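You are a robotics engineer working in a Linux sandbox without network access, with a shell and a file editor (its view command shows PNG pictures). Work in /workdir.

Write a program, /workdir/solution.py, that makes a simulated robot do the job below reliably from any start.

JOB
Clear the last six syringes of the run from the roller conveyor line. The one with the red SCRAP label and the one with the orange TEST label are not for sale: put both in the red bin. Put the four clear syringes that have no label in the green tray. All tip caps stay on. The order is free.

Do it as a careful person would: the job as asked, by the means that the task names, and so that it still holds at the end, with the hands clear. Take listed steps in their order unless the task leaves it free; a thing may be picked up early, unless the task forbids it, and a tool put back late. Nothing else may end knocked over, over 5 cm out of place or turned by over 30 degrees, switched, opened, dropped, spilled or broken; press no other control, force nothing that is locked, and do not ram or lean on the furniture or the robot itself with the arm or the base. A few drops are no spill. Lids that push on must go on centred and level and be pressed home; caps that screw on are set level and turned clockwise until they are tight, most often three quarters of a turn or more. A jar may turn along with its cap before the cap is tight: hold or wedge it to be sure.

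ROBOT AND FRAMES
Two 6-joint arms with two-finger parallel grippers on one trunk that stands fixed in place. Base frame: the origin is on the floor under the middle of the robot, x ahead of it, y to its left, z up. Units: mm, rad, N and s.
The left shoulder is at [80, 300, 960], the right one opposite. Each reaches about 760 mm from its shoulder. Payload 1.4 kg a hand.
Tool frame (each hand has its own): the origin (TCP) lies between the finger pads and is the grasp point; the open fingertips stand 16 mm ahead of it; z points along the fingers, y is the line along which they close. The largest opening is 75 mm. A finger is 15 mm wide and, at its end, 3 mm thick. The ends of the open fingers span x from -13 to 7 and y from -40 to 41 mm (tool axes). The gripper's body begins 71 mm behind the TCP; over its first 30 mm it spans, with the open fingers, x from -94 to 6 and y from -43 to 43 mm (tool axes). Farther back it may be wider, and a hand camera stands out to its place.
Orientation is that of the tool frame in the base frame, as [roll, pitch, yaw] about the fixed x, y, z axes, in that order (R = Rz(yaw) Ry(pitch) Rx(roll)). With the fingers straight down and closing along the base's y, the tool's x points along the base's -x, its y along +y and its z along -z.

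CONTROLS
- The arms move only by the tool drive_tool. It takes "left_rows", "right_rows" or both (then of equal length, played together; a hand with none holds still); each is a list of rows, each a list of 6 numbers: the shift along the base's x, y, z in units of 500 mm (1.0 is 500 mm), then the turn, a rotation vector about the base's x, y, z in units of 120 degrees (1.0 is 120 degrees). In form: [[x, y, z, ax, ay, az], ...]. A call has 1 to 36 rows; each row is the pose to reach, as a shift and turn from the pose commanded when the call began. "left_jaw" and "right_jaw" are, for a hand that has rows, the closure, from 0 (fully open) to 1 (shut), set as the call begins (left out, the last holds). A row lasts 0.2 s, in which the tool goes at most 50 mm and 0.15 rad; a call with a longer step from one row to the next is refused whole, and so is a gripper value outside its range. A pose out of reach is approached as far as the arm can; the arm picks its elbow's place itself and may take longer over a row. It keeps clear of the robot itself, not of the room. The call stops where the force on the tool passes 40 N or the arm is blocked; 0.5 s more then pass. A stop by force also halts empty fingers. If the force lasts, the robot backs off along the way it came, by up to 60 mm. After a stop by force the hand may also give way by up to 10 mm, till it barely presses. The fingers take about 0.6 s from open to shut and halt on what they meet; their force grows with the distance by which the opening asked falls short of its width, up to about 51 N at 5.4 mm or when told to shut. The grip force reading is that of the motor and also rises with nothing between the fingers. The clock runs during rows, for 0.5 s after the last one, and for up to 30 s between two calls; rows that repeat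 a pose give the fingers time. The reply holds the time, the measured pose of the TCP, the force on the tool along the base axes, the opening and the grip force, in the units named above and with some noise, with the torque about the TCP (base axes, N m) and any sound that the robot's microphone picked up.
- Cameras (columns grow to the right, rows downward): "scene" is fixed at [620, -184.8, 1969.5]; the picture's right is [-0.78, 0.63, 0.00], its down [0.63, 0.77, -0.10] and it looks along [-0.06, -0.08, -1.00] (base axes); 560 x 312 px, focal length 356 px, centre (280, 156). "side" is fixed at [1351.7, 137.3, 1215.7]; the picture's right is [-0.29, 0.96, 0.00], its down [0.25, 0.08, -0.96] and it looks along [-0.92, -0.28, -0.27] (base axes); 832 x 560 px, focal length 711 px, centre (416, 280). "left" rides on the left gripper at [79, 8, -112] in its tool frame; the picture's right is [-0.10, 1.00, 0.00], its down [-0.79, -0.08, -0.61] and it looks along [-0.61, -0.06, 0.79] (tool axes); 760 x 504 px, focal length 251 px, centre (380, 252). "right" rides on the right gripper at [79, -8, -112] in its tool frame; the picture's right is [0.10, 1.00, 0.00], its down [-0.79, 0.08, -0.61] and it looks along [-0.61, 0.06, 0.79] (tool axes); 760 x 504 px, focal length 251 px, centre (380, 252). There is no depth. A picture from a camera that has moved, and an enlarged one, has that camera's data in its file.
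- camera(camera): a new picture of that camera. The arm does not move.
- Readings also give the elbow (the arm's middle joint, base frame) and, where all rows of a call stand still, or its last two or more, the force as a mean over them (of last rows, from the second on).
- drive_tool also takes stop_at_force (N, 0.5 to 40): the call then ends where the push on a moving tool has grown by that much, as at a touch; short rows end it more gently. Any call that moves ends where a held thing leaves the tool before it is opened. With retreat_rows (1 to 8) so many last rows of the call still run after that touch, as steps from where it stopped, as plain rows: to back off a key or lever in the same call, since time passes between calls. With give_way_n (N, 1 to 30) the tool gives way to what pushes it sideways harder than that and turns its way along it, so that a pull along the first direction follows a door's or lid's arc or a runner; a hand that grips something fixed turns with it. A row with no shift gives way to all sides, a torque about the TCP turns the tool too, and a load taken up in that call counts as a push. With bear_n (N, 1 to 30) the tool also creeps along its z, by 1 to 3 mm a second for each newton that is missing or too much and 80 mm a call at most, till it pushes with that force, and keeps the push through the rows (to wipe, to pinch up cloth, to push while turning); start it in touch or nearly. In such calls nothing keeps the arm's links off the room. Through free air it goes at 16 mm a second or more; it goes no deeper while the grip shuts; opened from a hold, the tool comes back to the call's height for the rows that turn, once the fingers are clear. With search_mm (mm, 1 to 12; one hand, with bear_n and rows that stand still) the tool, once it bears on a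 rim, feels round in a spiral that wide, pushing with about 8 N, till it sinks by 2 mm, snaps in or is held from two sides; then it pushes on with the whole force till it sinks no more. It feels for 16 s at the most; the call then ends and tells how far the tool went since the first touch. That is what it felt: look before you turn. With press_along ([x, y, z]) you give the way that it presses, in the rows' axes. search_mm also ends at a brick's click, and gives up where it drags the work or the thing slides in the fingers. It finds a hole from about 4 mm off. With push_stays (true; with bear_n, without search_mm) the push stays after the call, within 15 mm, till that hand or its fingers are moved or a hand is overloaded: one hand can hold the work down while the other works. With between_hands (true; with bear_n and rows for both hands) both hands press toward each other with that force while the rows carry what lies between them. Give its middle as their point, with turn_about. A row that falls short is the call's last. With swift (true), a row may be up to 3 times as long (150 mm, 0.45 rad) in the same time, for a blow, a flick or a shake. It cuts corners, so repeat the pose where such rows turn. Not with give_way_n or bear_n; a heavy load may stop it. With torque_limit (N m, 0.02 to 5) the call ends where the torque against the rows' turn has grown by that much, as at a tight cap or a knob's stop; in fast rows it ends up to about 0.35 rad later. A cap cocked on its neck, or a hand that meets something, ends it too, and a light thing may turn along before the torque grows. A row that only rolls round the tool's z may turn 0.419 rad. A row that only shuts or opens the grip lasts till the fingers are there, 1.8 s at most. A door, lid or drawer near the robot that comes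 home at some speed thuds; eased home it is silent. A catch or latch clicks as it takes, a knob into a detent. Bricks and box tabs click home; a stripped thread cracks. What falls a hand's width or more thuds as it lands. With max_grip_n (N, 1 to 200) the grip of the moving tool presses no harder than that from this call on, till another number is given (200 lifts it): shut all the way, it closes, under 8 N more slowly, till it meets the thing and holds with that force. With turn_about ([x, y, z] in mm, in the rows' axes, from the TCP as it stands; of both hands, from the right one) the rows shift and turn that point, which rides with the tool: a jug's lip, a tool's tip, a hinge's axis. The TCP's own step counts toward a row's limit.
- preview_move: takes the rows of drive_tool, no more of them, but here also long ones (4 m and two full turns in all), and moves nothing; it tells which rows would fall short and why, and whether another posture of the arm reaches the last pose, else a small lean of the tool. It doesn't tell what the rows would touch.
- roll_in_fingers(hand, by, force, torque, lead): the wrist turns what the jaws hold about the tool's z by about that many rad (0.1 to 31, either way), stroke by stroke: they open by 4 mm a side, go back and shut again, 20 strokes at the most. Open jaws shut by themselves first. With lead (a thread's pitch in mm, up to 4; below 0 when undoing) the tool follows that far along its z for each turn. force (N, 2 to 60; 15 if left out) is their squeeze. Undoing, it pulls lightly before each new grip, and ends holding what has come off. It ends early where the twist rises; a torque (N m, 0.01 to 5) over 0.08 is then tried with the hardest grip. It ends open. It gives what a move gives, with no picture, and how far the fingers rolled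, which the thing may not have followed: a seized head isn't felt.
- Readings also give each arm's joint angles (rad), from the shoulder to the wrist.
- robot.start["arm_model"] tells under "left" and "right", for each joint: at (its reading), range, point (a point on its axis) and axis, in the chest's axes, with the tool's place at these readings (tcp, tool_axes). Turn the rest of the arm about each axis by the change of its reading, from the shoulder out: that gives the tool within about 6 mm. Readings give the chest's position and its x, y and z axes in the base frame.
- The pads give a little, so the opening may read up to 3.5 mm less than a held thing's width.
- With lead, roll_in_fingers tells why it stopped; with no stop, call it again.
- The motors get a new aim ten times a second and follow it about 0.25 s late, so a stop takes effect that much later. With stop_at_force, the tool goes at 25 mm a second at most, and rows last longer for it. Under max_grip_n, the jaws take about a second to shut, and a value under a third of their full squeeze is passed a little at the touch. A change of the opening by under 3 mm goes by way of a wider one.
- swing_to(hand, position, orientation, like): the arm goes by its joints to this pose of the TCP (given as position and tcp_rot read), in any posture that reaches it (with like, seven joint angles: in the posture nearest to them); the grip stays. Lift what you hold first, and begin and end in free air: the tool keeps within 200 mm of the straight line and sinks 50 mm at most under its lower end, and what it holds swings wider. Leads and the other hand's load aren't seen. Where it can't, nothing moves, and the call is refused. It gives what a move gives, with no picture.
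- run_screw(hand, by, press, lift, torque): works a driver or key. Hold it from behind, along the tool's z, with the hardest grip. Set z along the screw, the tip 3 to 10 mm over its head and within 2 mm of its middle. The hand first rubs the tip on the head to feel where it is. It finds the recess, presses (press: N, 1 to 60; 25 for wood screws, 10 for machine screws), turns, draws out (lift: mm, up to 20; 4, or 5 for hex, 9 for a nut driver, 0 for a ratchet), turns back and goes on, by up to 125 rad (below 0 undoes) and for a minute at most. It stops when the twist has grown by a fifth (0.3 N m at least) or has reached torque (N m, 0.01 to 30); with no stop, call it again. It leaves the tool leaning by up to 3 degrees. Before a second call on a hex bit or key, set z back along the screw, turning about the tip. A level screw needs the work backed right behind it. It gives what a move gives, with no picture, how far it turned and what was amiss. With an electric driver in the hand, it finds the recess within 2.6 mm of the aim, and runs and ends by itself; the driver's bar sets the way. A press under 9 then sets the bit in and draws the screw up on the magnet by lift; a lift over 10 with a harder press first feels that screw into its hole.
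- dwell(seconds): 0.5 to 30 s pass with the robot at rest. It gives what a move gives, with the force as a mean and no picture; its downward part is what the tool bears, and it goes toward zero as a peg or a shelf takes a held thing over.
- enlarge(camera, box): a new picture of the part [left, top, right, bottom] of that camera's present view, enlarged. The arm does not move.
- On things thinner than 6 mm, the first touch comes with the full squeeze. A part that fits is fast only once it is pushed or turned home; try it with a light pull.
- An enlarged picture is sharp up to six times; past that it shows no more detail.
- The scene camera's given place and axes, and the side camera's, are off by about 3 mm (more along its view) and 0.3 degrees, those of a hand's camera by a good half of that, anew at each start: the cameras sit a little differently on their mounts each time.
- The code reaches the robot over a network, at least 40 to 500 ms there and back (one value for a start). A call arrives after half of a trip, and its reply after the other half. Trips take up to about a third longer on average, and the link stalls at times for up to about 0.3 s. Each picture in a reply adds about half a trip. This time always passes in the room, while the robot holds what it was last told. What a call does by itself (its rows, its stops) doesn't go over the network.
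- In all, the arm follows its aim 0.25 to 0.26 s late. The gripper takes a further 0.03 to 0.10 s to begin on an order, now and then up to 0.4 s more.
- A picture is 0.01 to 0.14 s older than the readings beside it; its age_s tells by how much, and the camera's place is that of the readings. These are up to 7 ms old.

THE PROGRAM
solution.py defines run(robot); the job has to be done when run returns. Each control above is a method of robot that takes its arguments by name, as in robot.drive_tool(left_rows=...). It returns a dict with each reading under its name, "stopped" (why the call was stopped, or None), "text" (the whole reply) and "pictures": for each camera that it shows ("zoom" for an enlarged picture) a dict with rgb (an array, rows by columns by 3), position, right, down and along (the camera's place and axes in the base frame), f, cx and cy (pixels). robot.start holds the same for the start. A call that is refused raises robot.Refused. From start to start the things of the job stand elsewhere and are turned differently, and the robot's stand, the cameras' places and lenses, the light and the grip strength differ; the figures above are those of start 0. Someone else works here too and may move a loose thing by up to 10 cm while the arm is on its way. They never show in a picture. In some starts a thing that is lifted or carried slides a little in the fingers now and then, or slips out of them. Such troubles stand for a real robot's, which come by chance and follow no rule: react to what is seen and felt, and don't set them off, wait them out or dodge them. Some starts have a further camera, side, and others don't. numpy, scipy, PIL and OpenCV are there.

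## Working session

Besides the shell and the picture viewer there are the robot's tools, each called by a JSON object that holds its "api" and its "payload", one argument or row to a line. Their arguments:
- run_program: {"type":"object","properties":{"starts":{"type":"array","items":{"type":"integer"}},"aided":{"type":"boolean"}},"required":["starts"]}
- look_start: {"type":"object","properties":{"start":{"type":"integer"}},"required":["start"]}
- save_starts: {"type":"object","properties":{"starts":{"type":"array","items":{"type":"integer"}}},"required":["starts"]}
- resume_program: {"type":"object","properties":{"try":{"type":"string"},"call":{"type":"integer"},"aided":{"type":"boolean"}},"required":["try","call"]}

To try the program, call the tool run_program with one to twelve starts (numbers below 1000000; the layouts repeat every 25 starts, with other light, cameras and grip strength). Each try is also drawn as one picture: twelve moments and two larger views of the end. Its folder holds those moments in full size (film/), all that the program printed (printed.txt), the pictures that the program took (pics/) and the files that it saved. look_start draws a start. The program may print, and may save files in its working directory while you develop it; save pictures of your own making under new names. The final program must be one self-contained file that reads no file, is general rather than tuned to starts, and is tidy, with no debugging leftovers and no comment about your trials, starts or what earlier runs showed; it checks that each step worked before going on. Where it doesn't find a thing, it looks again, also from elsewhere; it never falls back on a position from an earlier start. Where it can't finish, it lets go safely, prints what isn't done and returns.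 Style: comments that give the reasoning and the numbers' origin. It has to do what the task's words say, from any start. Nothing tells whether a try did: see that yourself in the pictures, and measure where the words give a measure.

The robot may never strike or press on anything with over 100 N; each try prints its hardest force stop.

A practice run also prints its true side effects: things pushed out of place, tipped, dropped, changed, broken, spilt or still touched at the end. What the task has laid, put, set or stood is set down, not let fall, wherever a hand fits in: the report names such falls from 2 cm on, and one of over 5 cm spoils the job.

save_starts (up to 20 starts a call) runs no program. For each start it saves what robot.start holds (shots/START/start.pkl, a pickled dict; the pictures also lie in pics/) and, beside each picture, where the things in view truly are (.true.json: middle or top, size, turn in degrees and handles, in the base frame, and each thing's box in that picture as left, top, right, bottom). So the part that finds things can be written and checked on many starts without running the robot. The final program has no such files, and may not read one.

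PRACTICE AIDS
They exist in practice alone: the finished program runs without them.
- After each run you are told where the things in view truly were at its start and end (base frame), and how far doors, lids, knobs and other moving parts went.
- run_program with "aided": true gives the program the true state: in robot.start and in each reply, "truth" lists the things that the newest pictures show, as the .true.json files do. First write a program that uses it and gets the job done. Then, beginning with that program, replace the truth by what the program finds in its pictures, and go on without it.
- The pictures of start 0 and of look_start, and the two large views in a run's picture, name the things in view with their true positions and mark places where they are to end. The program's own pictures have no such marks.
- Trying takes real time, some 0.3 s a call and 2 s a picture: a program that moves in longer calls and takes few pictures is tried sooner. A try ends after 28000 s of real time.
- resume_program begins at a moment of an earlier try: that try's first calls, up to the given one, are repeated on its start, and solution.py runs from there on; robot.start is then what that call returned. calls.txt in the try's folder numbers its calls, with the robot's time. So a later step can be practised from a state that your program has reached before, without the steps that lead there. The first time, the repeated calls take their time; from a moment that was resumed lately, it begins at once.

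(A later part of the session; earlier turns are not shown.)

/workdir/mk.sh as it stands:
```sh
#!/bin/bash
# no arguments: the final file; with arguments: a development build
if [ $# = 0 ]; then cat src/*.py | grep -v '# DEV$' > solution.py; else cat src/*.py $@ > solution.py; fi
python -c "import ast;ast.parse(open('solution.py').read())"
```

{"api": "run_program", "payload": {
  "starts": [448,449,450,451,452,453,454,455,456,457,458,463]
}}

```text
start 448: the program ran to its end; ended at 339 s after 218 calls; force stops 0; side effects: none; picture: runs/048_start448/film.png
truly, at the start (base frame, mm): syringe middle [571.0, -568.0, 890.0], turned 0.0 degrees; syringe tray middle [660.0, -332.0, 872.0], turned 18.0 degrees; syringe middle [444.0, -567.0, 890.0], turned 0.0 degrees; syringe middle [381.0, -566.0, 890.0], turned 0.0 degrees; syringe middle [317.0, -567.0, 890.0], turned 0.0 degrees; test syringe middle [508.0, -563.0, 890.0], turned 180.0 degrees; reject bin middle [651.0, -113.0, 897.0], turned -3.0 degrees; scrap syringe middle [254.0, -563.0, 890.0], turned 180.0 degrees; tip cap middle [253.0, -497.0, 890.0], turned 180.0 degrees; syringe plunger middle [254.0, -584.0, 890.0], slid to -0.0 (shut 0.0, open 66.0); tip cap middle [317.0, -501.0, 891.0], turned 0.0 degrees; syringe plunger middle [317.0, -588.0, 890.0], slid to 0.0 (shut 0.0, open 66.0); tip cap middle [381.0, -500.0, 891.0], turned 0.0 degrees; syringe plunger middle [381.0, -587.0, 890.0], slid to 0.0 (shut 0.0, open 66.0); roller chain middle [396.0, -560.0, 879.0], slid to -0.0 (shut -4.0, open 36.0); tip cap middle [444.0, -501.0, 891.0], turned 0.0 degrees
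truly, at the end (base frame, mm): syringe middle [620.0, -354.0, 878.0], turned 20.0 degrees; syringe tray middle [660.0, -332.0, 872.0], turned 18.0 degrees; syringe middle [653.0, -345.0, 877.0], turned 10.0 degrees; syringe middle [684.0, -333.0, 876.0], turned 10.0 degrees; syringe middle [710.0, -308.0, 875.0], turned -164.0 degrees; test syringe middle [692.0, -99.0, 875.0], turned -2.0 degrees; reject bin middle [651.0, -113.0, 897.0], turned -3.0 degrees; scrap syringe middle [662.0, -99.0, 875.0], turned 5.0 degrees; tip cap middle [599.0, -292.0, 875.0], turned 20.0 degrees
truly, parts that move: syringe plunger slides from 0 (shut) to 66 (open) mm: -0 at the start, -0 to -0 on the way, -0 at the end; roller chain slides from -4 (shut) to 36 (open) mm: -0 at the start, -0 to -0 on the way, -0 at the end; conveyor emergency stop slides from 0 (shut) to 8 (open) mm: 0 at the start, 0 to 0 on the way, 0 at the end; speed dial turns from 0 (shut) to 100 (open) degrees: 50 at the start, 50 to 50 on the way, 50 at the end
Done: 4 of 4 syringes seen in the green tray.
Done: 2 of 2 syringes seen in the red bin.

start 449: the program ran to its end; ended at 303 s after 210 calls; force stops 0; side effects: none; picture: runs/048_start449/film.png
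truly, at the start (base frame, mm): syringe middle [521.0, -568.0, 890.0], turned 0.0 degrees; syringe tray middle [626.0, -359.0, 870.0], turned -93.0 degrees; syringe middle [394.0, -567.0, 890.0], turned 0.0 degrees; syringe middle [331.0, -566.0, 890.0], turned 0.0 degrees; syringe middle [267.0, -567.0, 890.0], turned 0.0 degrees; test syringe middle [458.0, -563.0, 890.0], turned 180.0 degrees; reject bin middle [621.0, -175.0, 897.0], turned -88.0 degrees; scrap syringe middle [204.0, -563.0, 890.0], turned 180.0 degrees; syringe plunger middle [204.0, -584.0, 890.0], slid to -0.0 (shut 0.0, open 66.0); tip cap middle [203.0, -497.0, 890.0], turned 180.0 degrees; tip cap middle [267.0, -501.0, 891.0], turned 0.0 degrees; syringe plunger middle [267.0, -588.0, 890.0], slid to 0.0 (shut 0.0, open 66.0); tip cap middle [331.0, -500.0, 891.0], turned 0.0 degrees; syringe plunger middle [331.0, -587.0, 890.0], slid to 0.0 (shut 0.0, open 66.0); roller chain middle [346.0, -560.0, 879.0], slid to -0.0 (shut -4.0, open 36.0); tip cap middle [394.0, -501.0, 891.0], turned 0.0 degrees
truly, at the end (base frame, mm): syringe middle [635.0, -375.0, 875.0], turned 89.0 degrees; syringe tray middle [626.0, -359.0, 870.0], turned -93.0 degrees; syringe middle [635.0, -344.0, 875.0], turned 85.0 degrees; syringe middle [638.0, -311.0, 875.0], turned 84.0 degrees; syringe middle [632.0, -406.0, 875.0], turned 88.0 degrees; test syringe middle [638.0, -166.0, 875.0], turned -86.0 degrees; reject bin middle [621.0, -175.0, 897.0], turned -88.0 degrees; scrap syringe middle [637.0, -207.0, 875.0], turned -89.0 degrees; tip cap middle [572.0, -167.0, 872.0], turned -86.0 degrees; tip cap middle [571.0, -208.0, 872.0], turned -89.0 degrees; tip cap middle [572.0, -307.0, 872.0],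 turned 84.0 degrees
truly, parts that move: syringe plunger slides from 0 (shut) to 66 (open) mm: -0 at the start, -0 to -0 on the way, 0 at the end; roller chain slides from -4 (shut) to 36 (open) mm: -0 at the start, -0 to -0 on the way, -0 at the end; speed dial turns from 0 (shut) to 100 (open) degrees: 50 at the start, 50 to 50 on the way, 50 at the end; conveyor emergency stop slides from 0 (shut) to 8 (open) mm: 0 at the start, 0 to 0 on the way, 0 at the end
Done: 4 of 4 syringes seen in the green tray.
Done: 2 of 2 syringes seen in the red bin.

start 450: the program ran to its end; ended at 386 s after 257 calls; force stops 0; side effects: none; picture: runs/048_start450/film.png
truly, at the start (base frame, mm): syringe middle [770.0, -316.0, 890.0], turned 45.0 degrees; syringe tray middle [683.0, -89.0, 872.0], turned 115.0 degrees; syringe middle [680.0, -405.0, 890.0], turned 45.0 degrees; syringe middle [634.0, -450.0, 890.0], turned 45.0 degrees; syringe middle [589.0, -495.0, 890.0], turned 45.0 degrees; test syringe middle [722.0, -357.0, 890.0], turned -135.0 degrees; reject bin middle [573.0, 42.0, 897.0], turned 135.0 degrees; scrap syringe middle [542.0, -537.0, 890.0], turned -135.0 degrees; sponge middle [530.0, 219.0, 876.0]; tip cap middle [543.0, -448.0, 891.0], turned 45.0 degrees; tip cap middle [495.0, -490.0, 890.0], turned -135.0 degrees; tip cap middle [587.0, -403.0, 891.0], turned 45.0 degrees; tip cap middle [633.0, -359.0, 891.0], turned 45.0 degrees; roller chain middle [641.0, -434.0, 879.0], slid to -0.0 (shut -4.0, open 36.0); tip cap middle [675.0, -311.0, 890.0], turned -135.0 degrees; syringe plunger middle [604.0, -510.0, 890.0], slid to 0.0 (shut 0.0, open 66.0)
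truly, at the end (base frame, mm): syringe middle [667.0, -38.0, 875.0], turned 118.0 degrees; syringe tray middle [683.0, -89.0, 872.0], turned 115.0 degrees; syringe middle [682.0, -64.0, 876.0], turned 110.0 degrees; syringe middle [695.0, -97.0, 877.0], turned 112.0 degrees; syringe middle [711.0, -126.0, 878.0], turned 116.0 degrees; test syringe middle [557.0, 74.0, 875.0], turned -43.0 degrees; reject bin middle [572.0, 43.0, 897.0], turned 135.0 degrees; scrap syringe middle [584.0, 46.0, 875.0], turned -45.0 degrees; sponge middle [530.0, 219.0, 876.0]; syringe plunger middle [572.0, 89.0, 876.0], slid to 0.0 (shut 0.0, open 66.0); tip cap middle [512.0, 26.0, 872.0], turned -43.0 degrees; syringe plunger middle [599.0, 61.0, 876.0], slid to -0.0 (shut 0.0, open 66.0); tip cap middle [538.0, -1.0, 872.0], turned -45.0 degrees; kitchen scale middle [746.0, 350.0, 869.0], turned 135.0 degrees; tip cap middle [608.0, -67.0, 873.0], turned 118.0 degrees; batch card middle [760.0, 60.0, 860.0], turned 139.0 degrees
truly, parts that move: roller chain slides from -4 (shut) to 36 (open) mm: -0 at the start, -0 to -0 on the way, -0 at the end; syringe plunger slides from 0 (shut) to 66 (open) mm: 0 at the start, 0 to 0 on the way, -0 at the end; conveyor emergency stop slides from 0 (shut) to 8 (open) mm: 0 at the start, 0 to 0 on the way, 0 at the end
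Done: 4 of 4 syringes seen in the green tray.
Done: 2 of 2 syringes seen in the red bin.

start 451: the program ran to its end; ended at 310 s after 207 calls; force stops 0; side effects: none; picture: runs/048_start451/film.png
truly, at the start (base frame, mm): syringe middle [521.0, -568.0, 890.0], turned 0.0 degrees; syringe tray middle [636.0, -345.0, 870.0], turned 179.0 degrees; syringe middle [394.0, -567.0, 890.0], turned 0.0 degrees; syringe middle [331.0, -566.0, 890.0], turned 0.0 degrees; syringe middle [267.0, -567.0, 890.0], turned 0.0 degrees; test syringe middle [458.0, -563.0, 890.0], turned 180.0 degrees; reject bin middle [635.0, -175.0, 897.0], turned 90.0 degrees; scrap syringe middle [204.0, -563.0, 890.0], turned 180.0 degrees; syringe plunger middle [204.0, -584.0, 890.0], slid to -0.0 (shut 0.0, open 66.0); tip cap middle [203.0, -497.0, 890.0], turned 180.0 degrees; syringe plunger middle [267.0, -588.0, 890.0], slid to 0.0 (shut 0.0, open 66.0); tip cap middle [267.0, -501.0, 891.0], turned 0.0 degrees; syringe plunger middle [331.0, -587.0, 890.0], slid to 0.0 (shut 0.0, open 66.0); tip cap middle [331.0, -500.0, 891.0], turned 0.0 degrees; roller chain middle [346.0, -560.0, 879.0], slid to -0.0 (shut -4.0, open 36.0); syringe plunger middle [394.0, -588.0, 890.0], slid to -0.0 (shut 0.0, open 66.0)
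truly, at the end (base frame, mm): syringe middle [656.0, -333.0, 875.0], turned -180.0 degrees; syringe tray middle [636.0, -345.0, 870.0], turned 179.0 degrees; syringe middle [591.0, -336.0, 875.0], turned 176.0 degrees; syringe middle [615.0, -352.0, 875.0], turned -2.0 degrees; syringe middle [682.0, -355.0, 875.0], turned 3.0 degrees; test syringe middle [645.0, -164.0, 875.0], turned -82.0 degrees; reject bin middle [635.0, -175.0, 897.0], turned 90.0 degrees; scrap syringe middle [644.0, -220.0, 875.0], turned -83.0 degrees; tip cap middle [579.0, -163.0, 872.0], turned -82.0 degrees; tip cap middle [578.0, -222.0, 872.0], turned -83.0 degrees
truly, parts that move: syringe plunger slides from 0 (shut) to 66 (open) mm: -0 at the start, -0 to -0 on the way, 0 at the end; roller chain slides from -4 (shut) to 36 (open) mm: -0 at the start, -0 to -0 on the way, -0 at the end; conveyor emergency stop slides from 0 (shut) to 8 (open) mm: 0 at the start, 0 to 0 on the way, 0 at the end; speed dial turns from 0 (shut) to 100 (open) degrees: 50 at the start, 50 to 50 on the way, 50 at the end
Done: 4 of 4 syringes seen in the green tray.
Done: 2 of 2 syringes seen in the red bin.

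start 452: the program ran to its end; ended at 314 s after 208 calls; force stops 0; side effects: none; picture: runs/048_start452/film.png
truly, at the start (base frame, mm): syringe middle [471.0, -568.0, 890.0], turned 0.0 degrees; syringe tray middle [585.0, -330.0, 870.0], turned 90.0 degrees; syringe middle [344.0, -567.0, 890.0], turned 0.0 degrees; syringe middle [281.0, -566.0, 890.0], turned 0.0 degrees; syringe middle [217.0, -567.0, 890.0], turned 0.0 degrees; test syringe middle [408.0, -563.0, 890.0], turned 180.0 degrees; reject bin middle [570.0, -168.0, 897.0], turned 79.0 degrees; scrap syringe middle [154.0, -563.0, 890.0], turned 180.0 degrees; syringe plunger middle [154.0, -584.0, 890.0], slid to -0.0 (shut 0.0, open 66.0); tip cap middle [153.0, -497.0, 890.0], turned 180.0 degrees; syringe plunger middle [217.0, -588.0, 890.0], slid to 0.0 (shut 0.0, open 66.0); tip cap middle [217.0, -501.0, 891.0], turned 0.0 degrees; syringe plunger middle [281.0, -587.0, 890.0], slid to 0.0 (shut 0.0, open 66.0); tip cap middle [281.0, -500.0, 891.0], turned 0.0 degrees; roller chain middle [296.0, -560.0, 879.0], slid to -0.0 (shut -4.0, open 36.0); syringe plunger middle [344.0, -588.0, 890.0], slid to -0.0 (shut 0.0, open 66.0)
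truly, at the end (base frame, mm): syringe middle [593.0, -313.0, 875.0], turned 92.0 degrees; syringe tray middle [585.0, -327.0, 870.0], turned 90.0 degrees; syringe middle [593.0, -345.0, 875.0], turned 84.0 degrees; syringe middle [590.0, -279.0, 875.0], turned 88.0 degrees; syringe middle [595.0, -376.0, 875.0], turned 92.0 degrees; test syringe middle [587.0, -142.0, 875.0], turned -102.0 degrees; reject bin middle [570.0, -167.0, 897.0], turned 79.0 degrees; scrap syringe middle [578.0, -189.0, 875.0], turned -100.0 degrees; tip cap middle [513.0, -176.0, 872.0], turned -100.0 degrees; tip cap middle [523.0, -128.0, 872.0], turned -102.0 degrees; tip cap middle [524.0, -279.0, 872.0], turned 88.0 degrees; tip cap middle [527.0, -313.0, 872.0], turned 92.0 degrees; syringe plunger middle [599.0, -193.0, 876.0], slid to -0.0 (shut 0.0, open 66.0); sponge middle [680.0, -20.0, 876.0]; syringe plunger middle [608.0, -147.0, 876.0], slid to 0.0 (shut 0.0, open 66.0); tip cap middle [527.0, -350.0, 872.0], turned 84.0 degrees
truly, parts that move: syringe plunger slides from 0 (shut) to 66 (open) mm: -0 at the start, -0 to -0 on the way, 0 at the end; roller chain slides from -4 (shut) to 36 (open) mm: -0 at the start, -0 to -0 on the way, -0 at the end; conveyor emergency stop slides from 0 (shut) to 8 (open) mm: 0 at the start, 0 to 0 on the way, 0 at the end; speed dial turns from 0 (shut) to 100 (open) degrees: 50 at the start, 50 to 50 on the way, 50 at the end
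Done: 4 of 4 syringes seen in the green tray.
Done: 2 of 2 syringes seen in the red bin.

start 453: the program ran to its end; ended at 330 s after 202 calls; force stops 0; side effects: none; picture: runs/048_start453/film.png
truly, at the start (base frame, mm): syringe middle [521.0, -568.0, 890.0], turned 0.0 degrees; syringe tray middle [622.0, -354.0, 872.0], turned -80.0 degrees; syringe middle [394.0, -567.0, 890.0], turned 0.0 degrees; syringe middle [331.0, -566.0, 890.0], turned 0.0 degrees; syringe middle [267.0, -567.0, 890.0], turned 0.0 degrees; test syringe middle [458.0, -563.0, 890.0], turned 180.0 degrees; reject bin middle [614.0, -161.0, 897.0], turned -86.0 degrees; scrap syringe middle [204.0, -563.0, 890.0], turned 180.0 degrees; tip cap middle [203.0, -497.0, 890.0], turned 180.0 degrees; syringe plunger middle [204.0, -584.0, 890.0], slid to -0.0 (shut 0.0, open 66.0); tip cap middle [267.0, -501.0, 891.0], turned 0.0 degrees; syringe plunger middle [267.0, -588.0, 890.0], slid to 0.0 (shut 0.0, open 66.0); tip cap middle [331.0, -500.0, 891.0], turned 0.0 degrees; syringe plunger middle [331.0, -587.0, 890.0], slid to 0.0 (shut 0.0, open 66.0); roller chain middle [346.0, -560.0, 879.0], slid to -0.0 (shut -4.0, open 36.0); tip cap middle [394.0, -501.0, 891.0], turned 0.0 degrees
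truly, at the end (base frame, mm): syringe middle [631.0, -363.0, 877.0], turned 101.0 degrees; syringe tray middle [622.0, -354.0, 872.0], turned -80.0 degrees; syringe middle [618.0, -297.0, 876.0], turned 94.0 degrees; syringe middle [640.0, -396.0, 877.0], turned 93.0 degrees; syringe middle [627.0, -329.0, 876.0], turned 101.0 degrees; test syringe middle [628.0, -153.0, 875.0], turned -83.0 degrees; reject bin middle [614.0, -161.0, 897.0], turned -85.0 degrees; scrap syringe middle [629.0, -192.0, 875.0], turned -86.0 degrees; tip cap middle [562.0, -158.0, 872.0], turned -83.0 degrees; tip cap middle [563.0, -196.0, 872.0], turned -86.0 degrees; tip cap middle [552.0, -306.0, 873.0], turned 94.0 degrees; tip cap middle [562.0, -341.0, 874.0], turned 101.0 degrees
truly, parts that move: syringe plunger slides from 0 (shut) to 66 (open) mm: -0 at the start, -0 to -0 on the way, -0 at the end; roller chain slides from -4 (shut) to 36 (open) mm: -0 at the start, -0 to -0 on the way, -0 at the end; speed dial turns from 0 (shut) to 100 (open) degrees: 50 at the start, 50 to 50 on the way, 50 at the end; conveyor emergency stop slides from 0 (shut) to 8 (open) mm: 0 at the start, 0 to 0 on the way, 0 at the end
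Done: 4 of 4 syringes seen in the green tray.
Done: 2 of 2 syringes seen in the red bin.

start 454: the program ran to its end; ended at 282 s after 209 calls; force stops 0; side effects: none; picture: runs/048_start454/film.png
truly, at the start (base frame, mm): syringe middle [521.0, -568.0, 890.0], turned 0.0 degrees; syringe tray middle [616.0, -343.0, 872.0], turned 68.0 degrees; syringe middle [394.0, -567.0, 890.0], turned 0.0 degrees; syringe middle [331.0, -566.0, 890.0], turned 0.0 degrees; syringe middle [267.0, -567.0, 890.0], turned 0.0 degrees; test syringe middle [458.0, -563.0, 890.0], turned 180.0 degrees; reject bin middle [704.0, -154.0, 897.0], turned 92.0 degrees; scrap syringe middle [204.0, -563.0, 890.0], turned 180.0 degrees; syringe plunger middle [204.0, -584.0, 890.0], slid to -0.0 (shut 0.0, open 66.0); tip cap middle [203.0, -497.0, 890.0], turned 180.0 degrees; tip cap middle [267.0, -501.0, 891.0], turned 0.0 degrees; syringe plunger middle [267.0, -588.0, 890.0], slid to 0.0 (shut 0.0, open 66.0); tip cap middle [331.0, -500.0, 891.0], turned 0.0 degrees; syringe plunger middle [331.0, -587.0, 890.0], slid to 0.0 (shut 0.0, open 66.0); roller chain middle [346.0, -560.0, 879.0], slid to -0.0 (shut -4.0, open 36.0); tip cap middle [394.0, -501.0, 891.0], turned 0.0 degrees
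truly, at the end (base frame, mm): syringe middle [636.0, -324.0, 876.0], turned 69.0 degrees; syringe tray middle [617.0, -342.0, 872.0], turned 68.0 degrees; syringe middle [621.0, -355.0, 877.0], turned 61.0 degrees; syringe middle [608.0, -389.0, 877.0], turned 62.0 degrees; syringe middle [648.0, -295.0, 875.0], turned 68.0 degrees; test syringe middle [724.0, -123.0, 875.0], turned -93.0 degrees; reject bin middle [704.0, -154.0, 897.0], turned 92.0 degrees; scrap syringe middle [698.0, -178.0, 875.0], turned 69.0 degrees; tip cap middle [587.0, -270.0, 873.0], turned 68.0 degrees; tip cap middle [574.0, -299.0, 873.0], turned 69.0 degrees; tip cap middle [560.0, -331.0, 874.0], turned 61.0 degrees; tip cap middle [635.0, -157.0, 872.0], turned 69.0 degrees; tip cap middle [546.0, -367.0, 875.0], turned 62.0 degrees
truly, parts that move: syringe plunger slides from 0 (shut) to 66 (open) mm: -0 at the start, -0 to -0 on the way, -0 at the end; roller chain slides from -4 (shut) to 36 (open) mm: -0 at the start, -0 to -0 on the way, -0 at the end; conveyor emergency stop slides from 0 (shut) to 8 (open) mm: 0 at the start, 0 to 0 on the way, 0 at the end; speed dial turns from 0 (shut) to 100 (open) degrees: 50 at the start, 50 to 50 on the way, 50 at the end
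Done: 4 of 4 syringes seen in the green tray.
Done: 2 of 2 syringes seen in the red bin.

start 455: the program ran to its end; ended at 289 s after 206 calls; force stops 0; side effects: none; picture: runs/048_start455/film.png
truly, at the start (base frame, mm): syringe middle [521.0, -568.0, 890.0], turned 0.0 degrees; syringe tray middle [608.0, -349.0, 870.0], turned -97.0 degrees; syringe middle [394.0, -567.0, 890.0], turned 0.0 degrees; syringe middle [331.0, -566.0, 890.0], turned 0.0 degrees; syringe middle [267.0, -567.0, 890.0], turned 0.0 degrees; test syringe middle [458.0, -563.0, 890.0], turned 180.0 degrees; reject bin middle [635.0, -175.0, 897.0], turned 90.0 degrees; scrap syringe middle [204.0, -563.0, 890.0], turned 180.0 degrees; syringe plunger middle [204.0, -584.0, 890.0], slid to -0.0 (shut 0.0, open 66.0); tip cap middle [203.0, -497.0, 890.0], turned 180.0 degrees; syringe plunger middle [267.0, -588.0, 890.0], slid to 0.0 (shut 0.0, open 66.0); tip cap middle [267.0, -501.0, 891.0], turned 0.0 degrees; syringe plunger middle [331.0, -587.0, 890.0], slid to 0.0 (shut 0.0, open 66.0); tip cap middle [331.0, -500.0, 891.0], turned 0.0 degrees; roller chain middle [346.0, -560.0, 879.0], slid to -0.0 (shut -4.0, open 36.0); syringe plunger middle [394.0, -588.0, 890.0], slid to -0.0 (shut 0.0, open 66.0)
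truly, at the end (base frame, mm): syringe middle [620.0, -335.0, 875.0], turned 84.0 degrees; syringe tray middle [608.0, -349.0, 870.0], turned -97.0 degrees; syringe middle [615.0, -366.0, 875.0], turned 80.0 degrees; syringe middle [620.0, -297.0, 875.0], turned 78.0 degrees; syringe middle [611.0, -399.0, 875.0], turned 84.0 degrees; test syringe middle [651.0, -145.0, 875.0], turned -89.0 degrees; reject bin middle [635.0, -175.0, 897.0], turned 90.0 degrees; scrap syringe middle [649.0, -180.0, 875.0], turned -103.0 degrees; tip cap middle [585.0, -143.0, 872.0], turned -89.0 degrees; tip cap middle [585.0, -165.0, 872.0], turned -103.0 degrees; tip cap middle [555.0, -290.0, 872.0], turned 78.0 degrees; tip cap middle [555.0, -327.0, 872.0], turned 84.0 degrees; tip cap middle [549.0, -357.0, 872.0], turned 80.0 degrees
truly, parts that move: syringe plunger slides from 0 (shut) to 66 (open) mm: -0 at the start, -0 to -0 on the way, -0 at the end; roller chain slides from -4 (shut) to 36 (open) mm: -0 at the start, -0 to -0 on the way, -0 at the end; conveyor emergency stop slides from 0 (shut) to 8 (open) mm: 0 at the start, 0 to 0 on the way, 0 at the end; speed dial turns from 0 (shut) to 100 (open) degrees: 50 at the start, 50 to 50 on the way, 50 at the end
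Done: 4 of 4 syringes seen in the green tray.
Done: 2 of 2 syringes seen in the red bin.

start 456: the program ran to its end; ended at 340 s after 216 calls; force stops 0; side effects: none; picture: runs/048_start456/film.png
truly, at the start (base frame, mm): syringe middle [471.0, -568.0, 890.0], turned 0.0 degrees; syringe tray middle [568.0, -341.0, 870.0], turned 2.0 degrees; syringe middle [344.0, -567.0, 890.0], turned 0.0 degrees; syringe middle [281.0, -566.0, 890.0], turned 0.0 degrees; syringe middle [217.0, -567.0, 890.0], turned 0.0 degrees; test syringe middle [408.0, -563.0, 890.0], turned 180.0 degrees; reject bin middle [585.0, -175.0, 897.0], turned 90.0 degrees; scrap syringe middle [154.0, -563.0, 890.0], turned 180.0 degrees; tip cap middle [153.0, -497.0, 890.0], turned 180.0 degrees; syringe plunger middle [154.0, -584.0, 890.0], slid to -0.0 (shut 0.0, open 66.0); tip cap middle [217.0, -501.0, 891.0], turned 0.0 degrees; syringe plunger middle [217.0, -588.0, 890.0], slid to 0.0 (shut 0.0, open 66.0); tip cap middle [281.0, -500.0, 891.0], turned 0.0 degrees; syringe plunger middle [281.0, -587.0, 890.0], slid to 0.0 (shut 0.0, open 66.0); roller chain middle [296.0, -560.0, 879.0], slid to -0.0 (shut -4.0, open 36.0); tip cap middle [344.0, -501.0, 891.0], turned 0.0 degrees
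truly, at the end (base frame, mm): syringe middle [552.0, -352.0, 875.0], turned 3.0 degrees; syringe tray middle [568.0, -341.0, 870.0], turned 2.0 degrees; syringe middle [520.0, -351.0, 875.0], turned 2.0 degrees; syringe middle [585.0, -351.0, 875.0], turned -6.0 degrees; syringe middle [616.0, -349.0, 875.0], turned 3.0 degrees; test syringe middle [598.0, -151.0, 875.0], turned -90.0 degrees; reject bin middle [584.0, -172.0, 897.0], turned 89.0 degrees; scrap syringe middle [598.0, -189.0, 875.0], turned -97.0 degrees; tip cap middle [532.0, -150.0, 872.0], turned -90.0 degrees; tip cap middle [533.0, -181.0, 872.0], turned -97.0 degrees; tip cap middle [517.0, -285.0, 872.0], turned 2.0 degrees; tip cap middle [550.0, -286.0, 872.0], turned 3.0 degrees; syringe plunger middle [521.0, -372.0, 876.0], slid to 0.0 (shut 0.0, open 66.0); tip cap middle [582.0, -285.0, 872.0], turned -7.0 degrees; syringe plunger middle [619.0, -152.0, 876.0], slid to -0.0 (shut 0.0, open 66.0); syringe plunger middle [619.0, -192.0, 876.0], slid to -0.0 (shut 0.0, open 66.0)
truly, parts that move: syringe plunger slides from 0 (shut) to 66 (open) mm: -0 at the start, -0 to -0 on the way, -0 at the end; roller chain slides from -4 (shut) to 36 (open) mm: -0 at the start, -0 to -0 on the way, -0 at the end; speed dial turns from 0 (shut) to 100 (open) degrees: 50 at the start, 50 to 50 on the way, 50 at the end; conveyor emergency stop slides from 0 (shut) to 8 (open) mm: 0 at the start, 0 to 0 on the way, 0 at the end
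Done: 4 of 4 syringes seen in the green tray.
Done: 2 of 2 syringes seen in the red bin.

start 457: the program ran to its end; ended at 345 s after 207 calls; force stops 0; side effects: none; picture: runs/048_start457/film.png
truly, at the start (base frame, mm): syringe middle [471.0, -568.0, 890.0], turned 0.0 degrees; syringe tray middle [585.0, -330.0, 870.0], turned 90.0 degrees; syringe middle [344.0, -567.0, 890.0], turned 0.0 degrees; syringe middle [281.0, -566.0, 890.0], turned 0.0 degrees; syringe middle [217.0, -567.0, 890.0], turned 0.0 degrees; test syringe middle [408.0, -563.0, 890.0], turned 180.0 degrees; reject bin middle [567.0, -170.0, 897.0], turned 98.0 degrees; scrap syringe middle [154.0, -563.0, 890.0], turned 180.0 degrees; tip cap middle [153.0, -497.0, 890.0], turned 180.0 degrees; syringe plunger middle [154.0, -584.0, 890.0], slid to -0.0 (shut 0.0, open 66.0); tip cap middle [217.0, -501.0, 891.0], turned 0.0 degrees; syringe plunger middle [217.0, -588.0, 890.0], slid to 0.0 (shut 0.0, open 66.0); tip cap middle [281.0, -500.0, 891.0], turned 0.0 degrees; syringe plunger middle [281.0, -587.0, 890.0], slid to 0.0 (shut 0.0, open 66.0); roller chain middle [296.0, -560.0, 879.0], slid to -0.0 (shut -4.0, open 36.0); tip cap middle [344.0, -501.0, 891.0], turned 0.0 degrees
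truly, at the end (base frame, mm): syringe middle [593.0, -347.0, 875.0], turned 90.0 degrees; syringe tray middle [584.0, -332.0, 870.0], turned 90.0 degrees; syringe middle [592.0, -314.0, 875.0], turned 87.0 degrees; syringe middle [592.0, -280.0, 875.0], turned 88.0 degrees; syringe middle [594.0, -380.0, 875.0], turned 91.0 degrees; test syringe middle [578.0, -144.0, 875.0], turned -81.0 degrees; reject bin middle [567.0, -170.0, 897.0], turned 98.0 degrees; scrap syringe middle [582.0, -173.0, 875.0], turned -81.0 degrees; tip cap middle [513.0, -153.0, 872.0], turned -81.0 degrees; tip cap middle [517.0, -183.0, 872.0], turned -81.0 degrees; tip cap middle [526.0, -281.0, 872.0], turned 88.0 degrees; tip cap middle [526.0, -314.0, 872.0], turned 87.0 degrees; syringe plunger middle [599.0, -141.0, 876.0], slid to -0.0 (shut 0.0, open 66.0); syringe plunger middle [603.0, -169.0, 876.0], slid to -0.0 (shut 0.0, open 66.0); tip cap middle [527.0, -347.0, 872.0], turned 90.0 degrees; sponge middle [680.0, -20.0, 876.0]
truly, parts that move: syringe plunger slides from 0 (shut) to 66 (open) mm: -0 at the start, -0 to -0 on the way, -0 at the end; roller chain slides from -4 (shut) to 36 (open) mm: -0 at the start, -0 to -0 on the way, -0 at the end; conveyor emergency stop slides from 0 (shut) to 8 (open) mm: 0 at the start, 0 to 0 on the way, 0 at the end; speed dial turns from 0 (shut) to 100 (open) degrees: 50 at the start, 50 to 50 on the way, 50 at the end
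Done: 4 of 4 syringes seen in the green tray.
Done: 2 of 2 syringes seen in the red bin.

start 458: the program ran to its end; ended at 324 s after 216 calls; force stops 0; side effects: none; picture: runs/048_start458/film.png
truly, at the start (base frame, mm): syringe middle [521.0, -568.0, 890.0], turned 0.0 degrees; syringe tray middle [613.0, -341.0, 870.0], turned 106.0 degrees; syringe middle [394.0, -567.0, 890.0], turned 0.0 degrees; syringe middle [331.0, -566.0, 890.0], turned 0.0 degrees; syringe middle [267.0, -567.0, 890.0], turned 0.0 degrees; test syringe middle [458.0, -563.0, 890.0], turned 180.0 degrees; reject bin middle [635.0, -175.0, 897.0], turned 90.0 degrees; scrap syringe middle [204.0, -563.0, 890.0], turned 180.0 degrees; tip cap middle [203.0, -497.0, 890.0], turned 180.0 degrees; syringe plunger middle [204.0, -584.0, 890.0], slid to -0.0 (shut 0.0, open 66.0); tip cap middle [267.0, -501.0, 891.0], turned 0.0 degrees; syringe plunger middle [267.0, -588.0, 890.0], slid to 0.0 (shut 0.0, open 66.0); tip cap middle [331.0, -500.0, 891.0], turned 0.0 degrees; syringe plunger middle [331.0, -587.0, 890.0], slid to 0.0 (shut 0.0, open 66.0); roller chain middle [346.0, -560.0, 879.0], slid to -0.0 (shut -4.0, open 36.0); tip cap middle [394.0, -501.0, 891.0], turned 0.0 degrees
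truly, at the end (base frame, mm): syringe middle [625.0, -355.0, 875.0], turned 108.0 degrees; syringe tray middle [613.0, -341.0, 870.0], turned 106.0 degrees; syringe middle [617.0, -324.0, 875.0], turned 105.0 degrees; syringe middle [606.0, -289.0, 875.0], turned 103.0 degrees; syringe middle [636.0, -388.0, 875.0], turned 108.0 degrees; test syringe middle [644.0, -168.0, 875.0], turned -85.0 degrees; reject bin middle [635.0, -175.0, 897.0], turned 90.0 degrees; scrap syringe middle [645.0, -204.0, 875.0], turned -91.0 degrees; tip cap middle [578.0, -168.0, 872.0], turned -85.0 degrees; tip cap middle [579.0, -204.0, 872.0], turned -91.0 degrees; tip cap middle [542.0, -308.0, 872.0], turned 103.0 degrees; tip cap middle [554.0, -342.0, 872.0], turned 105.0 degrees
truly, parts that move: syringe plunger slides from 0 (shut) to 66 (open) mm: -0 at the start, -0 to -0 on the way, 0 at the end; roller chain slides from -4 (shut) to 36 (open) mm: -0 at the start, -0 to -0 on the way, -0 at the end; conveyor emergency stop slides from 0 (shut) to 8 (open) mm: 0 at the start, 0 to 0 on the way, 0 at the end; speed dial turns from 0 (shut) to 100 (open) degrees: 50 at the start, 50 to 50 on the way, 50 at the end
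Done: 4 of 4 syringes seen in the green tray.
Done: 2 of 2 syringes seen in the red bin.

start 463: the program ran to its end; ended at 391 s after 273 calls; force stops 0; side effects: none; picture: runs/048_start463/film.png
truly, at the start (base frame, mm): syringe middle [770.0, -316.0, 890.0], turned 45.0 degrees; syringe tray middle [659.0, -92.0, 870.0], turned 135.0 degrees; syringe middle [680.0, -405.0, 890.0], turned 45.0 degrees; syringe middle [634.0, -450.0, 890.0], turned 45.0 degrees; syringe middle [589.0, -495.0, 890.0], turned 45.0 degrees; test syringe middle [722.0, -357.0, 890.0], turned -135.0 degrees; reject bin middle [497.0, 47.0, 897.0], turned -145.0 degrees; scrap syringe middle [542.0, -537.0, 890.0], turned -135.0 degrees; sponge middle [530.0, 219.0, 876.0]; tip cap middle [543.0, -448.0, 891.0], turned 45.0 degrees; tip cap middle [495.0, -490.0, 890.0], turned -135.0 degrees; tip cap middle [587.0, -403.0, 891.0], turned 45.0 degrees; tip cap middle [633.0, -359.0, 891.0], turned 45.0 degrees; roller chain middle [641.0, -434.0, 879.0], slid to -0.0 (shut -4.0, open 36.0); tip cap middle [675.0, -311.0, 890.0], turned -135.0 degrees; syringe plunger middle [604.0, -510.0, 890.0], slid to 0.0 (shut 0.0, open 66.0)
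truly, at the end (base frame, mm): syringe middle [695.0, -115.0, 875.0], turned 134.0 degrees; syringe tray middle [656.0, -89.0, 870.0], turned 135.0 degrees; syringe middle [653.0, -73.0, 875.0], turned 133.0 degrees; syringe middle [629.0, -52.0, 875.0], turned 133.0 degrees; syringe middle [675.0, -95.0, 875.0], turned 135.0 degrees; test syringe middle [489.0, 53.0, 875.0], turned 29.0 degrees; reject bin middle [494.0, 45.0, 897.0], turned -146.0 degrees; scrap syringe middle [523.0, 77.0, 875.0], turned 33.0 degrees; sponge middle [530.0, 219.0, 876.0]; syringe plunger middle [512.0, 95.0, 876.0], slid to -0.0 (shut 0.0, open 66.0); syringe plunger middle [479.0, 71.0, 876.0], slid to -0.0 (shut 0.0, open 66.0); tip cap middle [558.0, 21.0, 872.0], turned 33.0 degrees; tip cap middle [520.0, -5.0, 872.0], turned 29.0 degrees; kitchen scale middle [746.0, 350.0, 869.0], turned 135.0 degrees; tip cap middle [583.0, -99.0, 872.0], turned 133.0 degrees; syringe plunger middle [644.0, -37.0, 876.0], slid to -0.0 (shut 0.0, open 66.0)
truly, parts that move: roller chain slides from -4 (shut) to 36 (open) mm: -0 at the start, -0 to -0 on the way, -0 at the end; syringe plunger slides from 0 (shut) to 66 (open) mm: 0 at the start, 0 to 0 on the way, -0 at the end; conveyor emergency stop slides from 0 (shut) to 8 (open) mm: 0 at the start, 0 to 0 on the way, 0 at the end; kitchen scale tare button slides from 0 (shut) to 2 (open) mm: -0 at the start, -0 to -0 on the way, -0 at the end
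Done: 4 of 4 syringes seen in the green tray.
Done: 2 of 2 syringes seen in the red bin.
```

View /workdir/runs/048_start463/film.png

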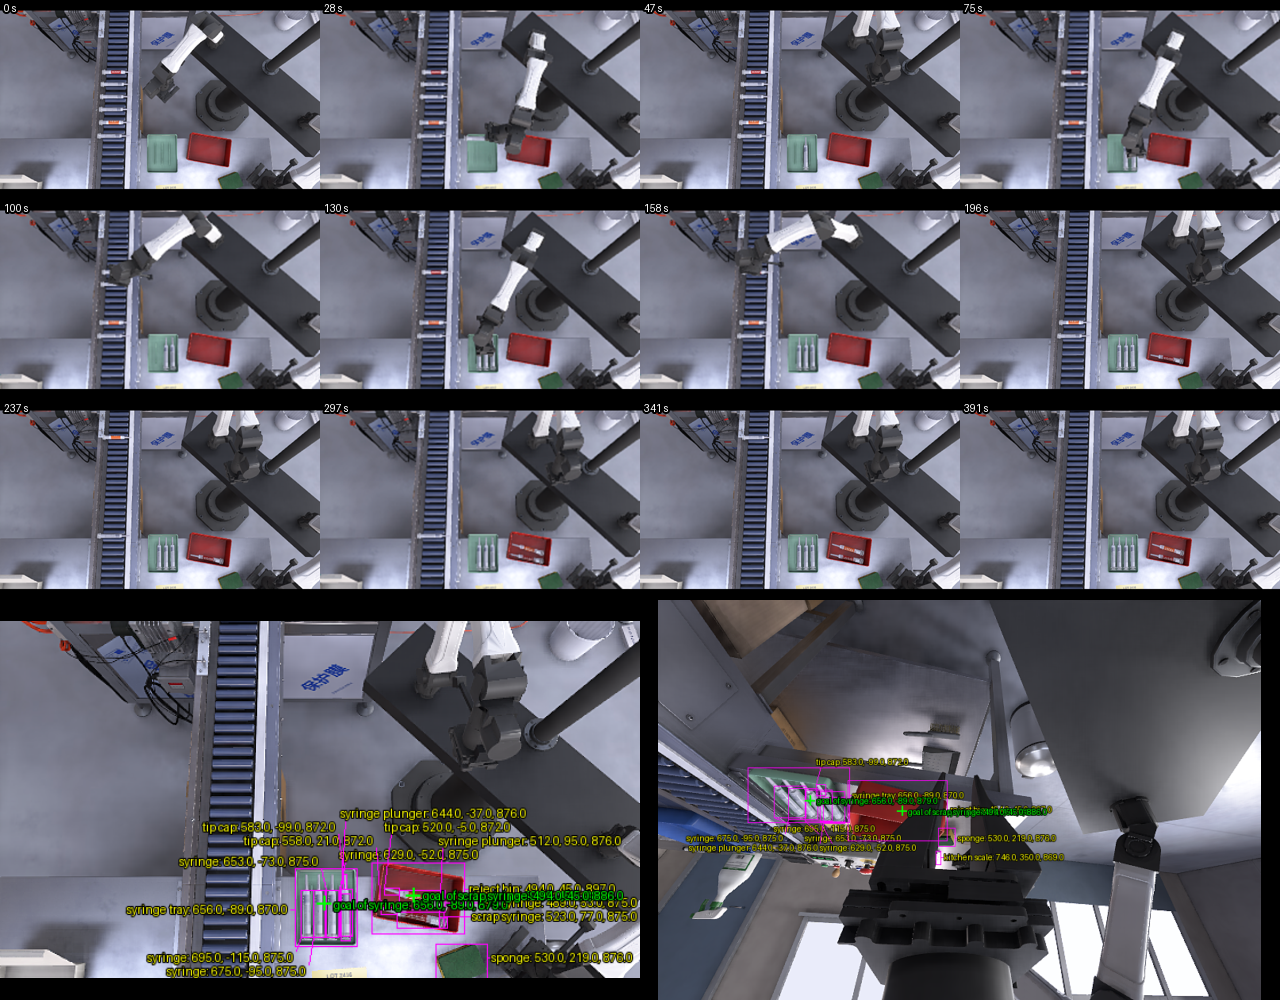

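```bash
cd /workdir && ls runs/048_start463 runs/048_start463/film && cat x_drop.py x_place.py x_move.py
```

```text
runs/048_start463:
calls.txt
film
film.png
pics
printed.txt
solution.py

runs/048_start463/film:
00_0s.png
01_28s.png
02_47s.png
03_75s.png
04_100s.png
05_130s.png
06_158s.png
07_196s.png
08_237s.png
09_297s.png
10_341s.png
11_391s.png

# ---- development only: open the fingers at a random moment of a carry
_play=Arm.play; _carry=Job.carry_to; DROP=dict(on=False,n=0); RND=np.random.default_rng()
def carry_to(s,goal,cell):
    DROP['on']=DROP['n']<2 and RND.random()<0.45
    try: _carry(s,goal,cell)
    finally: DROP['on']=False
def play(s,aims,step=25.0,wait=0,**o):
    if DROP['on'] and len(aims)>4 and (RND.random()<0.35 or not JOB[0].cell.over_line(aims[-1][:3,3]) or not JOB[0].cell.over_line(aims[0][:3,3])):
        k=int(RND.integers(1,len(aims)-1)); DROP['on']=False; DROP['n']+=1
        _play(s,aims[:k],step); note('CALL drop',s.pose[:3,3].round())
        _play(s,aims[k:k+4],step,right_jaw=0.6); _play(s,[s.aim],wait=3,right_jaw=1.0); raise Trouble('dev drop')
    _play(s,aims,step,wait,**o)
Arm.play=play; Job.carry_to=carry_to

# ---- development only: lay one plain syringe into the slot by the tray, one labelled one against a rib
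_put=Job.put; _spots=spots_in; STAGE=dict(slot=1,lane=1,now=None)
def spots_in(cell,box,foot):
    if STAGE['now']=='lane':
        spots,cost=_spots(cell,box,foot)
        return np.concatenate([spots@level(0,a,0,0) for a in (-5,5)]),np.tile(cost,2)
    if STAGE['now']=='slot':
        T=cell.boxes[TRAY]; c=place_in(cell.line,T[:3,3]); near=place_in(cell.line,box_solid(T,TRAY))
        wall=near[abs(near[:,1]-c[1])<50,0].min(); note('CALL slot width',round(wall-LINE_HALF))
        return cell.line@level((wall+LINE_HALF)/2,c[1],TABLE_Z+LYING-ROLLER_Z,np.array([1,-1])*np.pi/2),np.zeros(2)
    return _spots(cell,box,foot)
def put(s):
    kind='lane' if s.held.labelled else 'slot'
    if not STAGE[kind]: return _put(s)
    STAGE[kind]=0; STAGE['now']=kind; s.held.labelled=False; note('CALL staging',kind)
    try: _put(s)
    finally: STAGE['now']=None
Job.put=put

# ---- development only: make the belief wrong, as if a thing had been moved
_pick=Job.pick; RND=np.random.default_rng(); MOVES=[0]
def pick(s,syr,pinch):
    if MOVES[0]<4 and RND.random()<0.25:
        MOVES[0]+=1; k=RND.choice([-3,-1,1,3]); syr.pose=shifted(syr.pose,s.cell.line[:3,1]*k*PITCH); note('CALL moved syringe',k)
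    _pick(s,syr,pinch)
    if MOVES[0]<4 and RND.random()<0.6:
        MOVES[0]+=1; box=s.held.box; T=s.cell.boxes[box]; a=RND.uniform(0,6.28); d=RND.choice([20,34,50,70,100]); h=RND.normal(0,8)*DEG
        N=level(T[0,3]+d*np.cos(a),T[1,3]+d*np.sin(a),TABLE_Z,heading_of(T)+h); M=N@np.linalg.inv(T)
        for y in s.cell.syringes:
            if s.cell.box_round(y.pose[:3,3]) is box: y.pose=M@y.pose
        s.cell.boxes[box]=N; note('CALL moved',box.name,place_in(T,N[:3,3]).round(),round(h/DEG))
Job.pick=pick
```

```bash
cd /workdir && cp -r src old/v29_final_f && ./mk.sh dev.py x_drop.py && cat dev.py | head -60 && cat t_off.py | head -40
```

```text
# ---- development only
import pickle, time
LOG=[]; NOTE=[]; VERB=True
def note(*a):
    print('%5.1f'%NOW[0],*a,file=open('notes.txt','a'))
    if a[0] in ('CALL',): print('%5.1f'%NOW[0],*a)
NOW=[0.0]
class Spy:
    def __init__(s,r): s.r=r; s.start=r.start; s.Refused=r.Refused; s.truth=r.start.get('truth'); s.n=0
    def __getattr__(s,name):
        def call(**kw):
            r=getattr(s.r,name)(**kw); s.n+=1
            NOW[0]=r.get('time',NOW[0])
            if r.get('truth'): s.truth=r['truth']
            e={k:v for k,v in r.items() if k!='pictures'}; e['pics']={k:{**p,'rgb':cv2.imencode('.jpg',p['rgb'],[cv2.IMWRITE_JPEG_QUALITY,95,cv2.IMWRITE_JPEG_SAMPLING_FACTOR,cv2.IMWRITE_JPEG_SAMPLING_FACTOR_444])[1]} for k,p in (r.get('pictures') or {}).items()}
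            LOG.append(dict(n=s.n,name=name,kw=kw,**e))
            if r.get('stopped') or 'sound' in r.get('text','').lower() or 'hear' in r.get('text','').lower(): note('CALL',s.n,r.get('stopped'),r['text'][r['text'].find('heard'):][:60])
            return r
        return call
_fit=fit_edges; FITS=[]
def fit_edges(view,edges_at,freedom,pivot,restarts=0):
    import sys
    F=_fit(view,edges_at,freedom,pivot,restarts); who=sys._getframe(1).f_code.co_name
    if who in('locate_hand','fit_syringe'): who=sys._getframe(2).f_code.co_name+'*'
    if view.rgb.shape[1]>1000 or who.startswith('<gen'):
        if not who.startswith('<gen'): note(' fit -',who,'%.2f %.2f'%(F.support,F.weakest))
        return F
    im=view.rgb.copy(); e=edges_at(F.move)
    if e is not None and len(e.points):
        for p,r in zip(view.pixels(e.points),responses(view,e,2)[:,1:4].max(1)): cv2.circle(im,tuple(np.int32(np.round(p))),1,(0,255,0) if r>.25 else (255,0,255),-1)
    txt='%s %.2f %.2f %s %s'%(who,F.support,F.weakest,(carry(F.move,pivot[None])[0]-pivot).round(1),np.degrees(turn_of(F.move[:3,:3])).round(1))
    cv2.imwrite('fit%03d.jpg'%len(FITS),cv2.putText(im[...,::-1].copy(),'%d '%len(FITS)+txt,(5,im.shape[0]-8),0,.5,(0,255,255),1)); note(' fit',len(FITS),txt); FITS.append(txt)
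    return F
import copy
_look=Arm.look; JOB=[]; _init=Job.__init__
def init(s,r): JOB.append(s); _init(s,r)
def look(s):
    j=JOB[0]; v=_look(s); c=j.cell
    LOG[-1]['state']=copy.deepcopy(dict(shift=s.shift,twist=s.twist,width=s.width,hold=j.hold,held=j.held and (j.held.pose,j.held.labelled),line=c.line,boxes={b.name:T for b,T in c.boxes.items()},syr=[(y.pose,y.labelled) for y in c.syringes],fit=len(FITS))); return v
Arm.look=look; Job.__init__=init
_run=run
def run(robot):
    robot=Spy(robot)
    try: _run(robot)
    finally: pickle.dump(dict(start={k:v for k,v in robot.start.items()},log=LOG),open('log.pkl','wb'))
"believed against true pose of the syringe under the hand, both in the tray's frame: t_off.py run:start:t0:t1"
from dv import *
np.set_printoptions(suppress=True,linewidth=200)
for a in sys.argv[1:]:
    r,s,t0,t1=a.split(':'); D=pickle.load(open('runs/%03d_start%s/log.pkl'%(int(r),s),'rb')); t=0; tr={}
    for e in D['log']:
        t=e.get('time',t)
        if e.get('truth') and sum(x['name'].endswith('syringe') for x in e['truth'])>=sum(x['name'].endswith('syringe') for x in tr)-5 and any(x['name']=='syringe tray' for x in e['truth']): tr=e['truth']
        if 'state' in e and float(t0)<=t<=float(t1):
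            S=e['state']; B=S['boxes']['green tray']; T=[x for x in tr if x['name']=='syringe tray'][0]
            TB=level(*T['centre'][:2],TABLE_Z,np.radians(T['yaw']+90))
            if TB[:3,0]@B[:3,0]<0: TB=TB@level(0,0,0,np.pi)
            print(s,t,'line edge',place_in(B,carry(S['line'],np.array([[LINE_HALF,place_in(S['line'],B[:3,3])[1],0]]))[0]).round())
            for P,l in S['syr']:
                L=np.linalg.inv(B)@P
                if abs(L[:2,3]).max()<125:
                    c=carry(L,np.array([[-9.5,0,0]]))[0]; q=min((place_in(TB,np.array(x['centre'])) for x in tr if x['name'].endswith('syringe')),key=lambda q:np.linalg.norm(q-c))
                    print('   believed',c.round(1),round(heading_of(L)/DEG),'true',q.round(1))
```

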